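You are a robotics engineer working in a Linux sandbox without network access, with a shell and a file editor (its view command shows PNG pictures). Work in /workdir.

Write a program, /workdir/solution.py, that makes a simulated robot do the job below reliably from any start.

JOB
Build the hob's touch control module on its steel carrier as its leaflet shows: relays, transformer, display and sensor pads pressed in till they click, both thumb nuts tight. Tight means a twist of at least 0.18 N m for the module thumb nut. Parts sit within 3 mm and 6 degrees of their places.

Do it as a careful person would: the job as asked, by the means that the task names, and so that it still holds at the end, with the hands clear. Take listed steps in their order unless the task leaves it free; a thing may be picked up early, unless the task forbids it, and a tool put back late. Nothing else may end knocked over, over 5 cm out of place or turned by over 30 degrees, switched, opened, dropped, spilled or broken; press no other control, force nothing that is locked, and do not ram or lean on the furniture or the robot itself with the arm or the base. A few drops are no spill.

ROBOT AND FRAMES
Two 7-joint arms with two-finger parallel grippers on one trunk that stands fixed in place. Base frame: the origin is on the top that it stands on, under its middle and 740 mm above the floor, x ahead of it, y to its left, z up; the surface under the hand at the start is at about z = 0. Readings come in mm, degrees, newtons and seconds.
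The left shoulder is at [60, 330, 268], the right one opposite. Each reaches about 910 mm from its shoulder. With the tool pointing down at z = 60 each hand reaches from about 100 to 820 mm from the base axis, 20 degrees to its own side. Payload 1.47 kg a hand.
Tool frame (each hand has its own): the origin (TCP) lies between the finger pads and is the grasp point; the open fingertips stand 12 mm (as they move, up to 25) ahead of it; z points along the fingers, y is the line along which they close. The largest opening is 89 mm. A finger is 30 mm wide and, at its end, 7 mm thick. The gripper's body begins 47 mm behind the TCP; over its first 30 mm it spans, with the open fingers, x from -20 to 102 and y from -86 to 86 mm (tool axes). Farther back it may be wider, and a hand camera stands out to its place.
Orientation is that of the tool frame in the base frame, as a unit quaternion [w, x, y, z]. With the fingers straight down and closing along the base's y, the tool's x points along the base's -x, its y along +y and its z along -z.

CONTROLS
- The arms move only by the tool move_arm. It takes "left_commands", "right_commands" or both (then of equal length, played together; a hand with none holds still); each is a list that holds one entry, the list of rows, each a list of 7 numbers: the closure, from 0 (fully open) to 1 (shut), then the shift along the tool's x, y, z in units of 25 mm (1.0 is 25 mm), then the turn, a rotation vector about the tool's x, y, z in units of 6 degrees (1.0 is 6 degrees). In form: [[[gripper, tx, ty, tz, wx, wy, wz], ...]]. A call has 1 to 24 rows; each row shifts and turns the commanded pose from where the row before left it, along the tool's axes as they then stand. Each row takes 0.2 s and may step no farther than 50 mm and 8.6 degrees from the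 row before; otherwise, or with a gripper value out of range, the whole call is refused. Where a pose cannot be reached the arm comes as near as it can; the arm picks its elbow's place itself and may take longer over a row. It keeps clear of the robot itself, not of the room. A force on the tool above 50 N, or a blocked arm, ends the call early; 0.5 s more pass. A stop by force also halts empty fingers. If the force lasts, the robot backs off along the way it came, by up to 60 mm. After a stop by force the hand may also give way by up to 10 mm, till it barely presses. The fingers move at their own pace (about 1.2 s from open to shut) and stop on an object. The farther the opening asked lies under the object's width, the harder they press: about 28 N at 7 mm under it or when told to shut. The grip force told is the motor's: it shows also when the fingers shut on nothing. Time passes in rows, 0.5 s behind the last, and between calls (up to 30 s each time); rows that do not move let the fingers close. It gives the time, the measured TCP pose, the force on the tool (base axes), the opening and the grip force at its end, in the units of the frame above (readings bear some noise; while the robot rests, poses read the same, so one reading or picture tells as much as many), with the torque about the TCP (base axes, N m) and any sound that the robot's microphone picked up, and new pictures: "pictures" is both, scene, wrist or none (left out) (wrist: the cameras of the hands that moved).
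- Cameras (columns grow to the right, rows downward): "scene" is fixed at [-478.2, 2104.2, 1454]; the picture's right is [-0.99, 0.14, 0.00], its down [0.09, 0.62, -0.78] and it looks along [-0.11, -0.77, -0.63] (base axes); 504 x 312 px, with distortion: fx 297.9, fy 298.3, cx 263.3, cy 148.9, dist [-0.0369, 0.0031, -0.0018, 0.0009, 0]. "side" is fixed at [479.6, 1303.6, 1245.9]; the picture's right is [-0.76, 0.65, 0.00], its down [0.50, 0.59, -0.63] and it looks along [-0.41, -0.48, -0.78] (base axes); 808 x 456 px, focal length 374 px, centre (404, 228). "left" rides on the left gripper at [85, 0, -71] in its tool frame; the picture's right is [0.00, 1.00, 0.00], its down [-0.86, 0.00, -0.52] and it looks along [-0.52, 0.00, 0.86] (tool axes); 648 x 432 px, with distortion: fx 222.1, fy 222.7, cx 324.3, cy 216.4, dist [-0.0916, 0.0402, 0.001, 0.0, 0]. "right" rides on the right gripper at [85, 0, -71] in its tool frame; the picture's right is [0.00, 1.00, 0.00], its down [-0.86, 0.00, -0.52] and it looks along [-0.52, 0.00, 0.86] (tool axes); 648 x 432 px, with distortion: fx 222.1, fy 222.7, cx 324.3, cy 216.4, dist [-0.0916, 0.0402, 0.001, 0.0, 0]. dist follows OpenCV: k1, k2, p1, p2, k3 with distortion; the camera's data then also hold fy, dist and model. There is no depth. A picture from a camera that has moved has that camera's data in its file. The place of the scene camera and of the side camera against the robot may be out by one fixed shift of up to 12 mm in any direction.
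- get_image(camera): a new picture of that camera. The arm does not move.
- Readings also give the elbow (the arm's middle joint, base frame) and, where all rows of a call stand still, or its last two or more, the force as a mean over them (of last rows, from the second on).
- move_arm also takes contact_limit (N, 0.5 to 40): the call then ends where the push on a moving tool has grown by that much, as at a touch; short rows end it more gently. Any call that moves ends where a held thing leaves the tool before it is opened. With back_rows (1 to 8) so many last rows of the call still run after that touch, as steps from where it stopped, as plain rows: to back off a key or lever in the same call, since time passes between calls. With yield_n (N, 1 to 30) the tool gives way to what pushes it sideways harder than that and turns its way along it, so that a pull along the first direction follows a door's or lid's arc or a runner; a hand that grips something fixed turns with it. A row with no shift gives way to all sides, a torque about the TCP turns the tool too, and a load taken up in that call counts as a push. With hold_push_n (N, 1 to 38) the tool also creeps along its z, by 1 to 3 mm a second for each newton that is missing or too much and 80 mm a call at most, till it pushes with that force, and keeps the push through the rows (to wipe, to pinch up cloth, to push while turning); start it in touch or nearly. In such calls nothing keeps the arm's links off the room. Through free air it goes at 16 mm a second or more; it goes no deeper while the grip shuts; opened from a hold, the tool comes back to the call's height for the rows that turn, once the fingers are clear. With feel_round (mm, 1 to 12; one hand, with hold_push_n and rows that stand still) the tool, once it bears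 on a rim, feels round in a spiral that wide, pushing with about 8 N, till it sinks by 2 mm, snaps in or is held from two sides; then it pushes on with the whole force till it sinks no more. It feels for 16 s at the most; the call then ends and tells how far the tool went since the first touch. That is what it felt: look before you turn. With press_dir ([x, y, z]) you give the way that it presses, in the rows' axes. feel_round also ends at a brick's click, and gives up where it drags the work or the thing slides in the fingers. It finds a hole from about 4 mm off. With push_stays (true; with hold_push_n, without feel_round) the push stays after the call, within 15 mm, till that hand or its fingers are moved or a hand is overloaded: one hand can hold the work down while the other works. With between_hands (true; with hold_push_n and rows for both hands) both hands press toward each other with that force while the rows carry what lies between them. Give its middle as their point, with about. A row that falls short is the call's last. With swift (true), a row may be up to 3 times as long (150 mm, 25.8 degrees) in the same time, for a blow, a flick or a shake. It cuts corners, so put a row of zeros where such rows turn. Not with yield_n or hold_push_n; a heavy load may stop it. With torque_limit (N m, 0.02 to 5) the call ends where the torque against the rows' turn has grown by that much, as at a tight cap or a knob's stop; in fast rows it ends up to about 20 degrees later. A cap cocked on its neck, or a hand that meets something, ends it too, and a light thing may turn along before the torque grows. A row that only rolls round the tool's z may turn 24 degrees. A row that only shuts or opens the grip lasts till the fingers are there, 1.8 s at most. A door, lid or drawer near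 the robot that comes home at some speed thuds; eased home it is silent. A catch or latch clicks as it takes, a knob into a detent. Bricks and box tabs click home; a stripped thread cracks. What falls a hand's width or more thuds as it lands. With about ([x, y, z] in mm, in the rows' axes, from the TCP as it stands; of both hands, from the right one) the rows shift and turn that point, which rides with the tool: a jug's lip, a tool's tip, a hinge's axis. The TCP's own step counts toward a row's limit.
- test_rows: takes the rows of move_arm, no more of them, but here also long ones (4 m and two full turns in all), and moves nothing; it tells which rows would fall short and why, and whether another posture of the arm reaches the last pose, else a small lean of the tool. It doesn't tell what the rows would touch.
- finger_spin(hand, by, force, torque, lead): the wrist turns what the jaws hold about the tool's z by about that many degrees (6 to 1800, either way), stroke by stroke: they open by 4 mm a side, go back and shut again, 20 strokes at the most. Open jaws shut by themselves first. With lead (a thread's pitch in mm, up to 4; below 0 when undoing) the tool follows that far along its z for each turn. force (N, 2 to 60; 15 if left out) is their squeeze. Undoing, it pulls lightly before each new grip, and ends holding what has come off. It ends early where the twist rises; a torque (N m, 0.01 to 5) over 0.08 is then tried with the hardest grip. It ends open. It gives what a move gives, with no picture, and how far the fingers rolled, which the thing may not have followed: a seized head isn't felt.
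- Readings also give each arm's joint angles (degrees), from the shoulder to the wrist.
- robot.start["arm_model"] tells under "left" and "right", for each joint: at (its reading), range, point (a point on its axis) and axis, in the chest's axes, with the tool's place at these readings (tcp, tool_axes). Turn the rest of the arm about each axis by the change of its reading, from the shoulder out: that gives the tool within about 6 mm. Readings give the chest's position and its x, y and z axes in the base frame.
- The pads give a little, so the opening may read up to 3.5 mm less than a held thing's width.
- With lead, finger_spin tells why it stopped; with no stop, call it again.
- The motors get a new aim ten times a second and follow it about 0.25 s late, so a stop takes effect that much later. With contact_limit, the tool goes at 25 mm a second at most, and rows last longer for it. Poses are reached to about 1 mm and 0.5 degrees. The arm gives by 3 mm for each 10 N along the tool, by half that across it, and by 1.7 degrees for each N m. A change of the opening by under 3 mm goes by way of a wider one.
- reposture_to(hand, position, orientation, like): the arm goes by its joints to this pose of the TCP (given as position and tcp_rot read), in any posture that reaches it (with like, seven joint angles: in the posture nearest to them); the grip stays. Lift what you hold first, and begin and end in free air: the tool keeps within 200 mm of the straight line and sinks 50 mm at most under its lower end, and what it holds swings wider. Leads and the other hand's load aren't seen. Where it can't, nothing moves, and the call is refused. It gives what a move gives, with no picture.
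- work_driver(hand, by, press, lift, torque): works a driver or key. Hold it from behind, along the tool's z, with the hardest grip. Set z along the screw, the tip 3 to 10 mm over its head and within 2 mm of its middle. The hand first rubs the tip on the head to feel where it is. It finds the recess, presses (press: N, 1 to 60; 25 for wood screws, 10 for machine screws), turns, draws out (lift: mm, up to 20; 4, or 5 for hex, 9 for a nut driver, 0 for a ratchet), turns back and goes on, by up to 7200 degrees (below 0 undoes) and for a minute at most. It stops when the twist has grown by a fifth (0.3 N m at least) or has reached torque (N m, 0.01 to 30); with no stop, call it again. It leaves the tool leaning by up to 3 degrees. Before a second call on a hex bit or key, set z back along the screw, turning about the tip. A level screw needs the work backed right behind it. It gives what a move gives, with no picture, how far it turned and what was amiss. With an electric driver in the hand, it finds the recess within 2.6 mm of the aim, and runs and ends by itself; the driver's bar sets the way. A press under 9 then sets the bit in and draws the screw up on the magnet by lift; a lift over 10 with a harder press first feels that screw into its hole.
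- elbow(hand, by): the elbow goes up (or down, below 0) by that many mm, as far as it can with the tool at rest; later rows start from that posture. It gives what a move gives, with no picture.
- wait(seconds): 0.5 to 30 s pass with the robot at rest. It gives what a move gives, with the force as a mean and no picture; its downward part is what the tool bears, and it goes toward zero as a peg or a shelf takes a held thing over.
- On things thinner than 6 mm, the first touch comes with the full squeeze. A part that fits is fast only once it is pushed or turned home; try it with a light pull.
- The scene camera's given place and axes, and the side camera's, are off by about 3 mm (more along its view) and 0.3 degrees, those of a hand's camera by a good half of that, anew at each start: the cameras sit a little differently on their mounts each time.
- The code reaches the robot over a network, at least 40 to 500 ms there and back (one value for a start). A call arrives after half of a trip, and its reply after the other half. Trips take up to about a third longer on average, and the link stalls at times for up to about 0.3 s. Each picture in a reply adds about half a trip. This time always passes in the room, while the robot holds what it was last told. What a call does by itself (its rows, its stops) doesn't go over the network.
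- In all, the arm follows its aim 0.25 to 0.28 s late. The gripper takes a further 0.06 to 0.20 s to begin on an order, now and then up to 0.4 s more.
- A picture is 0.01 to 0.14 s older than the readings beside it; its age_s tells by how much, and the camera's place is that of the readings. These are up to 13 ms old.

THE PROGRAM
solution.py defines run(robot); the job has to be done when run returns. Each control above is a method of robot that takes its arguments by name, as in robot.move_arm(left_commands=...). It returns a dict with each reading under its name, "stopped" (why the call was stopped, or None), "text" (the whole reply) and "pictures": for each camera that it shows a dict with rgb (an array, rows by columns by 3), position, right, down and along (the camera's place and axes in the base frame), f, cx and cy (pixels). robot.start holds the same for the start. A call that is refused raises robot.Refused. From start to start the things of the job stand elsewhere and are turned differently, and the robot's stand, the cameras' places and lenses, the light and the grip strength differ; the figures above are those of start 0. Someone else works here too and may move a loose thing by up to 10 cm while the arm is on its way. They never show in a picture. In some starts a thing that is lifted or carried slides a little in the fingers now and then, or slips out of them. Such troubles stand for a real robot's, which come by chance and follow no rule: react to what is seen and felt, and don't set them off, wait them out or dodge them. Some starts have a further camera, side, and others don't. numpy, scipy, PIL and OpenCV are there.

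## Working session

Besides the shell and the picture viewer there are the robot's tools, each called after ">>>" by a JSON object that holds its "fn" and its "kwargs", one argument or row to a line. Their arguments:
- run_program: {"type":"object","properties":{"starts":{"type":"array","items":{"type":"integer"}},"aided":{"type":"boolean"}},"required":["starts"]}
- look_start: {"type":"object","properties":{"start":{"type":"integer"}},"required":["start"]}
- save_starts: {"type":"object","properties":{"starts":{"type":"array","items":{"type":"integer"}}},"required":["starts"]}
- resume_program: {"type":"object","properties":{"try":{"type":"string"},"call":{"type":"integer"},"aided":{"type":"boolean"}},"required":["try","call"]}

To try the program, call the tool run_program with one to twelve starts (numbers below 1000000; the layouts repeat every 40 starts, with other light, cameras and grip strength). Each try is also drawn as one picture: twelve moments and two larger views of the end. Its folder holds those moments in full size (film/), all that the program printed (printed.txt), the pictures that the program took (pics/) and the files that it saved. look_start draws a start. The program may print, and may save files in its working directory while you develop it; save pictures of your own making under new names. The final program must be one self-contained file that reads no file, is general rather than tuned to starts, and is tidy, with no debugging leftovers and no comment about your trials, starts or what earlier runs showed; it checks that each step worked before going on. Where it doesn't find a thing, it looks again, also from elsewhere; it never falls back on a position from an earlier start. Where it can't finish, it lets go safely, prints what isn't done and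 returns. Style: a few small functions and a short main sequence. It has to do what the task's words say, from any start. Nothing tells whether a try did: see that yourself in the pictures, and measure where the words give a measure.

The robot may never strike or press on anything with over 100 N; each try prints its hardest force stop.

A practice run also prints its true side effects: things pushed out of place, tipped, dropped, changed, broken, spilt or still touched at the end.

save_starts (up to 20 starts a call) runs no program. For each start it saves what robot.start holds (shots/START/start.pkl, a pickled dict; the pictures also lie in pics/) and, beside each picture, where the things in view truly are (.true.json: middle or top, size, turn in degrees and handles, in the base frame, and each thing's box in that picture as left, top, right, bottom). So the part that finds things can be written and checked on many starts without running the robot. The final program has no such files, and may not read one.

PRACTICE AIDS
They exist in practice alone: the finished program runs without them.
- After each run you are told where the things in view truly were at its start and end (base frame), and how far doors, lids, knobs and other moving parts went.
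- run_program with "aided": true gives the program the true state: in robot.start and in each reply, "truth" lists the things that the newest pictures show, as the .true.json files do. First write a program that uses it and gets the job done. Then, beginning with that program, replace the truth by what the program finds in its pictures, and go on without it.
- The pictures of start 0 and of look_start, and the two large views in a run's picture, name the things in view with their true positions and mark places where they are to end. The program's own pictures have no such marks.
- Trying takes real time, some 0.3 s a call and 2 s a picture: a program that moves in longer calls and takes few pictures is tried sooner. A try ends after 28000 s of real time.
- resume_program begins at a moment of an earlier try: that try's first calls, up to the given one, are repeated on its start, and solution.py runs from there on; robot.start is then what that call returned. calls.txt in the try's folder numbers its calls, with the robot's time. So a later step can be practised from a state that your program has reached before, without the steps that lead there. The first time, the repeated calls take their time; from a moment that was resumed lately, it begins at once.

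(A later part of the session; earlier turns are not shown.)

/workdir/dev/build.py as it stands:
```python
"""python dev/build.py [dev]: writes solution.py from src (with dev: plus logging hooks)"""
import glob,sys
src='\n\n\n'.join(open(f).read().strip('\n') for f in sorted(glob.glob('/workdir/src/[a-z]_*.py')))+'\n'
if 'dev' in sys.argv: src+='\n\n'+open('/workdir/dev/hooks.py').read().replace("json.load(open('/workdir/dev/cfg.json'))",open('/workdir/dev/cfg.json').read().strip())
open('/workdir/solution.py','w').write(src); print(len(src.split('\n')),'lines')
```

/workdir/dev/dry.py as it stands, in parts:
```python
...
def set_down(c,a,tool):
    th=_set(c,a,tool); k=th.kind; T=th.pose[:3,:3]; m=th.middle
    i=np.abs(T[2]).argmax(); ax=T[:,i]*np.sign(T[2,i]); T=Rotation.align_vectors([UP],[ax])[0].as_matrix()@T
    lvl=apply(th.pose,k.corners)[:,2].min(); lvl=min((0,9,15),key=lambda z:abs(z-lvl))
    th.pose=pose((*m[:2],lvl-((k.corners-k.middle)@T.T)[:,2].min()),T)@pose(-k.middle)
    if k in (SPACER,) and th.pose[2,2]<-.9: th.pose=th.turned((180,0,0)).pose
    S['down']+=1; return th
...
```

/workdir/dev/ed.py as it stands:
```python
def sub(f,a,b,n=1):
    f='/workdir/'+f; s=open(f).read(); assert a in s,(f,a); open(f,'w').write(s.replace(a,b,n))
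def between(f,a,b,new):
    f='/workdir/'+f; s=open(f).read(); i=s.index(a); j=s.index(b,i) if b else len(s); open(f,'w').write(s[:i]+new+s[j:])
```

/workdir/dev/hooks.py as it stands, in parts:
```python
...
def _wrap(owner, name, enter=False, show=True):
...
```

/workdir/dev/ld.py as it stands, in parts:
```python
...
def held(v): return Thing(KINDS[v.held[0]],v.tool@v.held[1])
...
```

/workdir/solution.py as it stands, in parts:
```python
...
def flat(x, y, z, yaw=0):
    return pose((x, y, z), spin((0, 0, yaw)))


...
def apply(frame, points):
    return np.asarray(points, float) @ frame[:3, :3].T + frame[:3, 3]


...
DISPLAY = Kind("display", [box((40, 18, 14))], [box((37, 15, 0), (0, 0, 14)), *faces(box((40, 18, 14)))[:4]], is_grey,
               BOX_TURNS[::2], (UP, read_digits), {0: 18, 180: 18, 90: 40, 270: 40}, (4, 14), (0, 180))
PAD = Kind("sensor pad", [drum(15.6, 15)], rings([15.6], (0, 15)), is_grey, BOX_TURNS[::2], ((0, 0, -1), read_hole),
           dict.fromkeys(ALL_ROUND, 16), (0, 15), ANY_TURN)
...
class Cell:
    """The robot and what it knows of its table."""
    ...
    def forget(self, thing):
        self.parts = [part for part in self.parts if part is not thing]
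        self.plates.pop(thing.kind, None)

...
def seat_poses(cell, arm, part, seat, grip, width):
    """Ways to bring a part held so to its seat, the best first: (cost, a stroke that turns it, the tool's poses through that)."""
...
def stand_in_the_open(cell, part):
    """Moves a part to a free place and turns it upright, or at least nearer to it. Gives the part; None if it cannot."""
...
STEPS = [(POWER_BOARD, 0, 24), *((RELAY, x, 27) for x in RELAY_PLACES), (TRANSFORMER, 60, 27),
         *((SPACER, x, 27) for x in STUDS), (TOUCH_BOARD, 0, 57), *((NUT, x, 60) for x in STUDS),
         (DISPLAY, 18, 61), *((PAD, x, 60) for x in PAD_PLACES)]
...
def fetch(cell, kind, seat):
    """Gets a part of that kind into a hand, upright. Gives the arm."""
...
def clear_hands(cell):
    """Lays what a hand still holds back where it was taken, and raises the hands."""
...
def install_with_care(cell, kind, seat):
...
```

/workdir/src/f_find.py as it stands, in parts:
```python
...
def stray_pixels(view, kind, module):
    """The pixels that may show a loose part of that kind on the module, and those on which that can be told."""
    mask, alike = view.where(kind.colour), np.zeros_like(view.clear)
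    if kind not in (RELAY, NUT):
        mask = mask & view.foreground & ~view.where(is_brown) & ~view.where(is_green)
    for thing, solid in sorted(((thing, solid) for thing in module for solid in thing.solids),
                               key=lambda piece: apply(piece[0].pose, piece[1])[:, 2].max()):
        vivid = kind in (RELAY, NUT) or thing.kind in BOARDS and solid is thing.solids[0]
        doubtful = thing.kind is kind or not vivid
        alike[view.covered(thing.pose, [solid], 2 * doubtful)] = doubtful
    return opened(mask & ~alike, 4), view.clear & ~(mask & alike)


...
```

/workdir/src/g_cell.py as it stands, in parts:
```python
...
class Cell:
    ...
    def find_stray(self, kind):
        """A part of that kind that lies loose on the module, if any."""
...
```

View /workdir/pics/a.png

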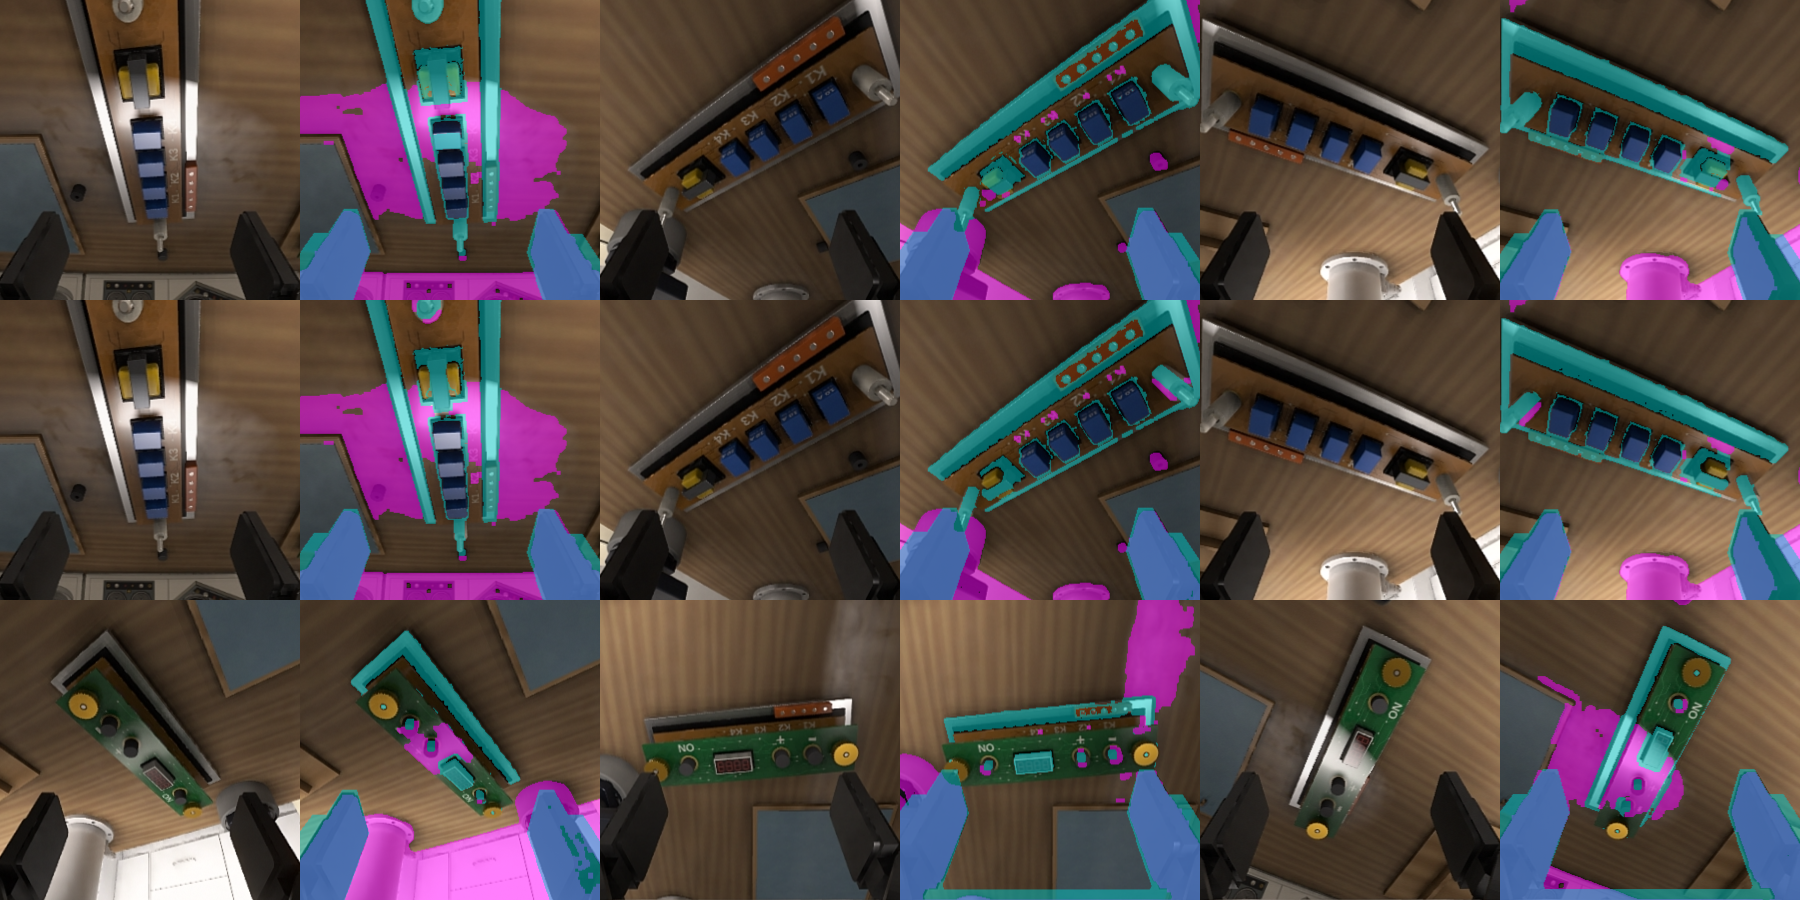

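```bash
cd /workdir/dev; export OMP_NUM_THREADS=1 OPENBLAS_NUM_THREADS=1; python - <<'EOF'
from ed import sub
sub('src/f_find.py','''    for thing, solid in sorted(((thing, solid) for thing in module for solid in thing.solids),
                               key=lambda piece: apply(piece[0].pose, piece[1])[:, 2].max()):
''','''    pieces = [(thing, solid) for thing in module for solid in thing.solids if np.ptp(solid[:, 0]) > 8]
    for thing, solid in sorted(pieces, key=lambda piece: apply(piece[0].pose, piece[1])[:, 2].max()):
''')
EOF
PYTHONPATH=.:$PYTHONPATH timeout 45 python /tmp/fp.py > /tmp/ofp 2>&1 & python dry.py 13; wait; cut -c1-200 /tmp/ofp | head -26; grep -c FALSE /tmp/ofp
cd /workdir; echo '{"tmax":1700}' > dev/cfg.json; python dev/build.py dev; cat >> solution.py <<'EOF'

for _n in ('find_stray', 'shows_seated'): _wrap(Cell, _n, True)
_wrap(None, 'clear_module', True)
def _step(cell, i):
    kind, x, z = STEPS[i]; install_with_care(cell, kind, flat(x, 0, z)); cell.fitted.append((kind, flat(x, 0, z)))
def _lay(cell, kind, place):
    try:
        arm = fetch(cell, kind, place)
        thing = set_down(cell, arm, [tools[0] for _, _, tools in seat_poses(cell, arm, arm.held, place, inv(arm.held.pose), round(arm.gap))])
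        cell.forget(thing); stray = cell.find_stray(kind); print(kind.name, 'found' if stray else 'not found')
        if stray: stand_in_the_open(cell, stray)
        else: cell.parts.append(thing)
    except (Trouble, Lost) as e: print(e); clear_hands(cell)
def _run(robot):
    cell = Cell(robot); _step(cell, 0); at = lambda *p: norm(cell.origin[:2, 3] - p) < 8
    if at(175, 130): return
    if at(194, 145): return _step(cell, 1)
    if at(214, 151): return [_step(cell, i) for i in (1, 2, 3, 4)]
    for i in (6, 7, 8): _step(cell, i)
    _lay(cell, PAD, flat(-52, 12, 60)); _lay(cell, DISPLAY, flat(66, -15, 60, 10))
EOF
```

```text
13 31s 203 {'carry': 17, 'legs': 79, 'takeTrue': 17, 'down': 2} ('[[9.0, 976.0, 578.0], [279.0, 15.0, 123.0]]', 1)
start107 9 tb 0.30 3.3 ('relay', '0.46 off 1.1 sh 0.65') ('trans',) ('space', '0.77 off 0.8 sh 0.78')
start107 16 tb 0.55 1.0 ('thumb', '0.78 off 1.3 sh 0.60') ('displ',) ('senso', '0.85 off 0.6 sh 0.84')
start108 9 tb 0.39 3.4 ('relay', '0.47 off 0.2 sh 0.76') ('trans',) ('space', '0.69 off 0.4 sh 0.72')
start108 16 tb 0.59 0.4 ('thumb',) ('displ',) ('senso', '0.99 off 0.4 sh 0.80')
start110 9 tb 0.33 2.8 ('relay', '0.45 off 0.7 sh 0.71') ('trans',) ('space', '0.65 off 0.2 sh 0.71')
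start110 16 tb 0.58 0.8 ('thumb', '0.61 off 0.2 sh 0.67') ('displ',) ('senso', '0.84 off 0.2 sh 0.83')
start115 9 tb 0.27 2.3 ('relay', '0.44 off 0.6 sh 0.69') ('trans',) ('space', '0.80 off 1.8 sh 0.72')
start115 16 tb 0.53 0.5 ('thumb', '0.62 off 0.8 sh 0.67', '0.63 off 0.8 sh 0.67') ('displ',) ('senso', '0.93 off 0.2 sh 0.76')
start116 9 tb 0.33 3.2 ('relay', '0.49 off 0.8 sh 0.69') ('trans',) ('space', '0.79 off 1.0 sh 0.70')
start116 16 tb 0.54 0.9 ('thumb',) ('displ',) ('senso', '0.82 off 1.2 sh 0.62')
start118 9 tb 0.36 3.4 ('relay', '0.53 off 0.4 sh 0.73') ('trans',) ('space', '1.02 off 0.5 sh 0.75')
start118 16 tb 0.52 1.6 ('thumb', '0.67 off 1.1 sh 0.68', '0.67 off 1.1 sh 0.67') ('displ',) ('senso', '0.70 off 0.8 sh 0.78')
_start82 9 tb 0.34 3.9 ('relay', '0.60 off 0.5 sh 0.65') ('trans',) ('space', '0.45 off 0.6 sh 0.67')
_start82 16 tb 0.58 0.7 ('thumb', '0.63 off 0.7 sh 0.72', '0.64 off 0.8 sh 0.74') ('displ',) ('senso', '0.66 off 0.3 sh 0.78')
_start88 9 tb 0.27 3.1 ('relay', '0.52 off 0.3 sh 0.76') ('trans',) ('space', '0.55 off 0.2 sh 0.69')
_start88 16 tb 0.53 0.8 ('thumb', '0.73 off 0.9 sh 0.70', '0.74 off 0.8 sh 0.71') ('displ',) ('senso', '0.80 off 0.5 sh 0.80')
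_start89 9 tb 0.26 2.1 ('relay', '0.47 off 0.3 sh 0.60') ('trans',) ('space', '0.62 off 0.9 sh 0.71')
_start89 16 tb 0.53 1.5 ('thumb', '1.04 off 1.2 sh 0.70') ('displ',) ('senso', '0.74 off 1.3 sh 0.63')
_start93 9 tb 0.34 3.7 ('relay', '0.47 off 0.4 sh 0.73') ('trans',) ('space', '0.42 off 1.1 sh 0.71')
_start93 16 tb 0.58 0.7 ('thumb', '0.71 off 0.8 sh 0.67') ('displ',) ('senso', '0.93 off 0.4 sh 0.80')
_start96 9 tb 0.28 3.5 ('relay', '0.45 off 0.7 sh 0.63') ('trans',) ('space', '0.75 off 0.6 sh 0.75')
_start96 16 tb 0.59 1.0 ('thumb',) ('displ',) ('senso', '0.91 off 1.2 sh 0.87')
_start98 9 tb 0.26 3.0 ('relay', '0.53 off 0.7 sh 0.59') ('trans',) ('space', '0.39 off 0.5 sh 0.70')
_start98 16 tb 0.59 0.9 ('thumb', '0.72 off 0.7 sh 0.68') ('displ',) ('senso', '1.04 off 0.7 sh 0.79')
_start44 9 tb 0.29 4.1 ('relay', '0.45 off 0.5 sh 0.70') ('trans',) ('space', '0.64 off 0.9 sh 0.77')
_start46 9 tb 0.28 2.1 ('relay', '0.52 off 0.5 sh 0.65') ('trans',) ('space', '0.55 off 0.5 sh 0.74')
0
1857 lines
```

>>> {"fn": "run_program", "kwargs": {
  "starts": [130,31,157,127],
  "aided": true
}}

```text
start 130: the program ran to its end; ended at 840 s after 447 calls; force stops 0; side effects: none; picture: runs/055_start130/film.png
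truly, at the start (base frame, mm): module carrier middle [214.0, 151.0, 37.0], turned -142.0 degrees; brown power board middle [287.0, 438.0, 28.0], turned -83.0 degrees; green touch board middle [396.0, 451.0, 29.0], turned -83.0 degrees; white spacer middle [240.0, -157.0, 24.0], turned -18.0 degrees; white spacer middle [190.0, -4.0, 15.0], turned 38.0 degrees; blue relay middle [181.0, -346.0, 10.0], turned -10.0 degrees; blue relay middle [476.0, -244.0, 10.0], turned -152.0 degrees; blue relay middle [423.0, -248.0, 19.0], turned 115.0 degrees; blue relay middle [230.0, -359.0, 10.0], turned 120.0 degrees; small transformer middle [470.0, 166.0, 12.0], turned -124.0 degrees; digit display middle [223.0, -47.0, 16.0], turned -10.0 degrees; sensor pad middle [421.0, 90.0, 8.0], turned 35.0 degrees; sensor pad middle [431.0, -185.0, 17.0], turned -8.0 degrees; sensor pad middle [381.0, -250.0, 17.0], turned -148.0 degrees; module thumb nut middle [488.0, -52.0, 7.0], turned -103.0 degrees; module thumb nut middle [130.0, -148.0, 7.0], turned 83.0 degrees
truly, at the end (base frame, mm): module carrier middle [214.0, 151.0, 37.0], turned -142.0 degrees; brown power board middle [214.0, 150.0, 28.0], turned -141.0 degrees; green touch board middle [396.0, 451.0, 29.0], turned -83.0 degrees; white spacer middle [240.0, -157.0, 24.0], turned -18.0 degrees; white spacer middle [190.0, -4.0, 15.0], turned 38.0 degrees; blue relay middle [272.0, 197.0, 37.0], turned -142.0 degrees; blue relay middle [225.0, 159.0, 37.0], turned -141.0 degrees; blue relay middle [249.0, 178.0, 37.0], turned -141.0 degrees; blue relay middle [202.0, 141.0, 37.0], turned -142.0 degrees; small transformer middle [470.0, 166.0, 12.0], turned -124.0 degrees; digit display middle [223.0, -47.0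, 16.0], turned -9.0 degrees; sensor pad middle [421.0, 90.0, 8.0], turned 35.0 degrees; sensor pad middle [381.0, -250.0, 17.0], turned -148.0 degrees; module thumb nut middle [488.0, -52.0, 7.0], turned -103.0 degrees; module thumb nut middle [130.0, -148.0, 7.0], turned 83.0 degrees; kit board with a blue mat middle [334.0, -160.0, 11.0], turned -90.0 degrees
Trying again: the relay did not go in.

start 31: the program ran to its end; ended at 995 s after 590 calls; force stops 0; side effects: none; picture: runs/055_start31/film.png
truly, at the start (base frame, mm): module carrier middle [138.0, 105.0, 37.0], turned -93.0 degrees; brown power board middle [330.0, 458.0, 28.0], turned -90.0 degrees; green touch board middle [440.0, 459.0, 29.0], turned -90.0 degrees; white spacer middle [278.0, 105.0, 15.0], turned -57.0 degrees; white spacer middle [425.0, 233.0, 15.0], turned -140.0 degrees; blue relay middle [402.0, 25.0, 10.0], turned 125.0 degrees; blue relay middle [115.0, -116.0, 10.0], turned -91.0 degrees; blue relay middle [463.0, 73.0, 10.0], turned -134.0 degrees; blue relay middle [409.0, -213.0, 19.0], turned 131.0 degrees; small transformer middle [365.0, 239.0, 12.0], turned -32.0 degrees; digit display middle [276.0, -134.0, 16.0], turned -70.0 degrees; sensor pad middle [483.0, -154.0, 8.0], turned 140.0 degrees; sensor pad middle [153.0, -88.0, 8.0], turned 102.0 degrees; sensor pad middle [318.0, -167.0, 17.0], turned 167.0 degrees; module thumb nut middle [170.0, -349.0, 7.0], turned -148.0 degrees; module thumb nut middle [484.0, -235.0, 7.0], turned -127.0 degrees
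truly, at the end (base frame, mm): module carrier middle [138.0, 105.0, 37.0], turned -93.0 degrees; brown power board middle [138.0, 105.0, 28.0], turned -92.0 degrees; green touch board middle [138.0, 104.0, 62.0], turned -93.0 degrees; white spacer middle [142.0, 208.0, 42.0], turned -113.0 degrees; white spacer middle [134.0, 1.0, 42.0], turned -158.0 degrees; blue relay middle [402.0, 25.0, 10.0], turned 125.0 degrees; blue relay middle [115.0, -116.0, 10.0], turned -91.0 degrees; blue relay middle [463.0, 73.0, 10.0], turned -134.0 degrees; blue relay middle [409.0, -213.0, 19.0], turned 131.0 degrees; small transformer middle [365.0, 239.0, 12.0], turned -32.0 degrees; digit display middle [296.0, 151.0, 7.0], turned 105.0 degrees; sensor pad middle [483.0, -154.0, 8.0], turned 140.0 degrees; sensor pad middle [409.0, 137.0, 8.0], turned -31.0 degrees; sensor pad middle [318.0, -167.0, 17.0], turned 167.0 degrees; module thumb nut middle [484.0, -235.0, 7.0], turned -127.0 degrees; leaflet middle [625.0, 160.0, 133.0], turned -90.0 degrees
the sensor pad will not stand upright
display found

start 157: the program ran to its end; ended at 308 s after 172 calls; force stops 0; side effects: none; picture: runs/055_start157/film.png
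truly, at the start (base frame, mm): module carrier middle [194.0, 145.0, 37.0], turned -77.0 degrees; brown power board middle [227.0, 480.0, 28.0], turned -102.0 degrees; green touch board middle [334.0, 458.0, 29.0], turned -102.0 degrees; white spacer middle [178.0, -263.0, 24.0], turned 128.0 degrees; white spacer middle [298.0, -302.0, 7.0], turned -179.0 degrees; blue relay middle [337.0, 65.0, 10.0], turned -180.0 degrees; blue relay middle [234.0, -125.0, 19.0], turned 134.0 degrees; blue relay middle [396.0, 56.0, 10.0], turned 138.0 degrees; blue relay middle [328.0, -151.0, 19.0], turned 112.0 degrees; small transformer middle [390.0, 217.0, 12.0], turned -124.0 degrees; digit display middle [125.0, -26.0, 7.0], turned 169.0 degrees; sensor pad middle [378.0, 111.0, 8.0], turned -159.0 degrees; sensor pad middle [415.0, -64.0, 8.0], turned -92.0 degrees; sensor pad middle [326.0, 209.0, 8.0], turned 36.0 degrees; module thumb nut middle [388.0, -185.0, 16.0], turned -25.0 degrees; leaflet middle [575.0, -267.0, 133.0], turned -90.0 degrees
truly, at the end (base frame, mm): module carrier middle [194.0, 145.0, 37.0], turned -77.0 degrees; brown power board middle [195.0, 144.0, 28.0], turned -77.0 degrees; green touch board middle [334.0, 458.0, 29.0], turned -102.0 degrees; white spacer middle [178.0, -263.0, 24.0], turned 128.0 degrees; white spacer middle [298.0, -302.0, 7.0], turned -179.0 degrees; blue relay middle [337.0, 65.0, 10.0], turned -180.0 degrees; blue relay middle [234.0, -125.0, 19.0], turned 134.0 degrees; blue relay middle [178.0, 217.0, 37.0], turned -77.0 degrees; blue relay middle [328.0, -151.0, 19.0], turned 112.0 degrees; small transformer middle [390.0, 217.0, 12.0], turned -124.0 degrees; digit display middle [125.0, -26.0, 7.0],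 turned 169.0 degrees; sensor pad middle [378.0, 111.0, 8.0], turned -159.0 degrees; sensor pad middle [415.0, -64.0, 8.0], turned -92.0 degrees; sensor pad middle [326.0, 209.0, 8.0], turned 36.0 degrees; module thumb nut middle [388.0, -185.0, 16.0], turned -25.0 degrees; ribbed kit board middle [285.0, 468.0, 12.0], turned -102.0 degrees

start 127: the program ran to its end; ended at 299 s after 161 calls; force stops 0; side effects: none; picture: runs/055_start127/film.png
truly, at the start (base frame, mm): module carrier middle [176.0, 130.0, 37.0], turned -91.0 degrees; brown power board middle [208.0, 433.0, 28.0], turned -80.0 degrees; green touch board middle [316.0, 453.0, 29.0], turned -80.0 degrees; white spacer middle [300.0, -83.0, 24.0], turned -142.0 degrees; blue relay middle [381.0, -160.0, 10.0], turned 99.0 degrees; blue relay middle [340.0, 35.0, 10.0], turned 179.0 degrees; blue relay middle [273.0, 96.0, 10.0], turned 161.0 degrees; small transformer middle [248.0, -359.0, 12.0], turned 35.0 degrees; digit display middle [338.0, -227.0, 16.0], turned 30.0 degrees; sensor pad middle [252.0, 161.0, 8.0], turned -165.0 degrees; sensor pad middle [381.0, 29.0, 8.0], turned -162.0 degrees; module thumb nut middle [255.0, -196.0, 16.0], turned 68.0 degrees; module thumb nut middle [394.0, -97.0, 7.0], turned -176.0 degrees; leaflet middle [525.0, -267.0, 133.0], turned -90.0 degrees; leaflet middle [525.0, 160.0, 133.0], turned -90.0 degrees; kit board with a blue mat middle [234.0, -160.0, 11.0], turned -90.0 degrees
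truly, at the end (base frame, mm): module carrier middle [176.0, 130.0, 37.0], turned -91.0 degrees; brown power board middle [176.0, 129.0, 28.0], turned -91.0 degrees; green touch board middle [316.0, 453.0, 29.0], turned -80.0 degrees; white spacer middle [211.0, -246.0, 24.0], turned -26.0 degrees; white spacer middle [300.0, -83.0, 24.0], turned -142.0 degrees; blue relay middle [186.0, -77.0, 19.0], turned -105.0 degrees; blue relay middle [381.0, -160.0, 10.0], turned 99.0 degrees; blue relay middle [340.0, 35.0, 10.0], turned 179.0 degrees; blue relay middle [273.0, 96.0, 10.0], turned 161.0 degrees; small transformer middle [248.0, -359.0, 12.0], turned 35.0 degrees; digit display middle [338.0, -227.0, 16.0], turned 30.0 degrees; sensor pad middle [252.0, 161.0, 8.0], turned -165.0 degrees; sensor pad middle [47.0, 131.0, 8.0], turned 7.0 degrees; sensor pad middle [381.0, 29.0, 8.0], turned -162.0 degrees; module thumb nut middle [255.0, -196.0, 16.0], turned 68.0 degrees; module thumb nut middle [394.0, -97.0, 7.0], turned -176.0 degrees
```

```bash
cd /workdir; echo '{}' > dev/cfg.json; python dev/build.py; cp solution.py backup/solution_clean_d.py; cp -r src backup/src_ctx11d; grep -nE "take_for_seat|find_stray|stand_in_the_open|sharpen" runs/055_start31/log.txt | tail -22 | cut -c1-210; grep -nE "clear_module|find_stray|shows_seated|!" runs/055_start130/log.txt | cut -c1-200; python -m pyflakes solution.py 2>&1 | head; python -c "import solution"; awk 'length>132' solution.py | wc -l
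```

```text
1727 lines
139: 365  614.6  > stand_in_the_open  sensor pad [429.  241.6   7.1] tilt 0 yaw 159.6 | TRUE sensor pad [429.0, 242.0, 8.0] tilt 0 yaw 91.0 off 0.4
148: 386  648.4  < stand_in_the_open sensor pad [460.  148.3   6.7] tilt 0 yaw -149.7 | TRUE sensor pad [429.0, 242.0, 8.0] tilt 0 yaw 91.0 off 98.7 cpu 1.3
150: 400  671.1   < sharpen (sensor pad [459.9 148.7   7. ] tilt 0 yaw -155.3 | TRUE sensor pad [460.0, 149.0, 8.0] tilt 0 yaw 142.0 off 0.3, 0.79, 0.34) cpu 0.2
153: 400  671.1  < take_for_seat None cpu 0.0
154: 400  671.1  > stand_in_the_open  sensor pad [459.9 148.7   7. ] tilt 0 yaw -155.3 | TRUE sensor pad [460.0, 149.0, 8.0] tilt 0 yaw 142.0 off 0.3
163: 422  705.0  < stand_in_the_open sensor pad [384.4 176.2   6.9] tilt 0 yaw -135.2 | TRUE sensor pad [460.0, 149.0, 8.0] tilt 0 yaw 142.0 off 80.3 cpu 1.1
165: 435  725.8   < sharpen (sensor pad [384.4 175.9   7.3] tilt 0 yaw 80.5 | TRUE sensor pad [384.0, 176.0, 8.0] tilt 0 yaw 162.0 off 0.4, 0.79, 0.41) cpu 0.2
168: 435  725.8  < take_for_seat None cpu 0.0
169: 435  725.8  > stand_in_the_open  sensor pad [384.4 175.9   7.3] tilt 0 yaw 80.5 | TRUE sensor pad [384.0, 176.0, 8.0] tilt 0 yaw 162.0 off 0.4
178: 456  763.4  < stand_in_the_open sensor pad [447.9 180.8   7.2] tilt 0 yaw 149.8 | TRUE sensor pad [384.0, 175.0, 8.0] tilt 1 yaw 161.0 off 64.1 cpu 1.4
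180: 470  787.6   < sharpen (sensor pad [448.2 180.7   6.9] tilt 0 yaw 155.7 | TRUE sensor pad [448.0, 181.0, 8.0] tilt 0 yaw -130.0 off 0.4, 0.78, 0.40) cpu 0.2
183: 470  787.6  < take_for_seat None cpu 0.0
184: 470  787.6  > stand_in_the_open  sensor pad [448.2 180.7   6.9] tilt 0 yaw 155.7 | TRUE sensor pad [448.0, 181.0, 8.0] tilt 0 yaw -130.0 off 0.4
193: 490  822.9  < stand_in_the_open sensor pad [409.7 136.2   6.5] tilt 0 yaw -104.8 | TRUE sensor pad [449.0, 180.0, 8.0] tilt 1 yaw -130.0 off 58.8 cpu 1.3
195: 504  844.5   < sharpen (sensor pad [409.2 136.5   7. ] tilt 0 yaw 155.7 | TRUE sensor pad [409.0, 137.0, 8.0] tilt 0 yaw -31.0 off 0.6, 0.77, 0.37) cpu 0.2
199: 515  866.4   < sharpen (display [ 276.2 -133.7   16.5] tilt 0 yaw 110.0 | TRUE digit display [276.0, -134.0, 16.0] tilt 0 yaw -70.0 off 0.3, 0.73, 0.21) cpu 0.3
206: 533  897.0  < take_for_seat left cpu 0.4
211: 542  908.8  > find_stray  display
212: 566  956.1   < sharpen (display [118.2  39.1  67.2] tilt 0 yaw -81.9 | TRUE digit display [118.0, 39.0, 67.0] tilt 0 yaw -82.0 off 0.2, 0.72, 0.29) cpu 0.4
214: 566  956.1  < find_stray display [118.2  39.1  67.2] tilt 0 yaw -81.9 | TRUE digit display [118.0, 39.0, 67.0] tilt 0 yaw -82.0 off 0.2 cpu 1.4
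215: 566  956.1  > stand_in_the_open  display [118.2  39.1  67.2] tilt 0 yaw -81.9 | TRUE digit display [118.0, 39.0, 67.0] tilt 0 yaw -82.0 off 0.2
224: 590  994.8  < stand_in_the_open display [295.4 150.8   7.5] tilt 1 yaw 104.5 | TRUE digit display [118.0, 40.0, 67.0] tilt 0 yaw -82.0 off 209.2 cpu 1.0
141: 349  663.4  ! install the relay did not go in
151: 400  750.3  > clear_module  relay
152: 400  750.3  < clear_module None cpu 0.0
python3.13: No module named pyflakes
1
```

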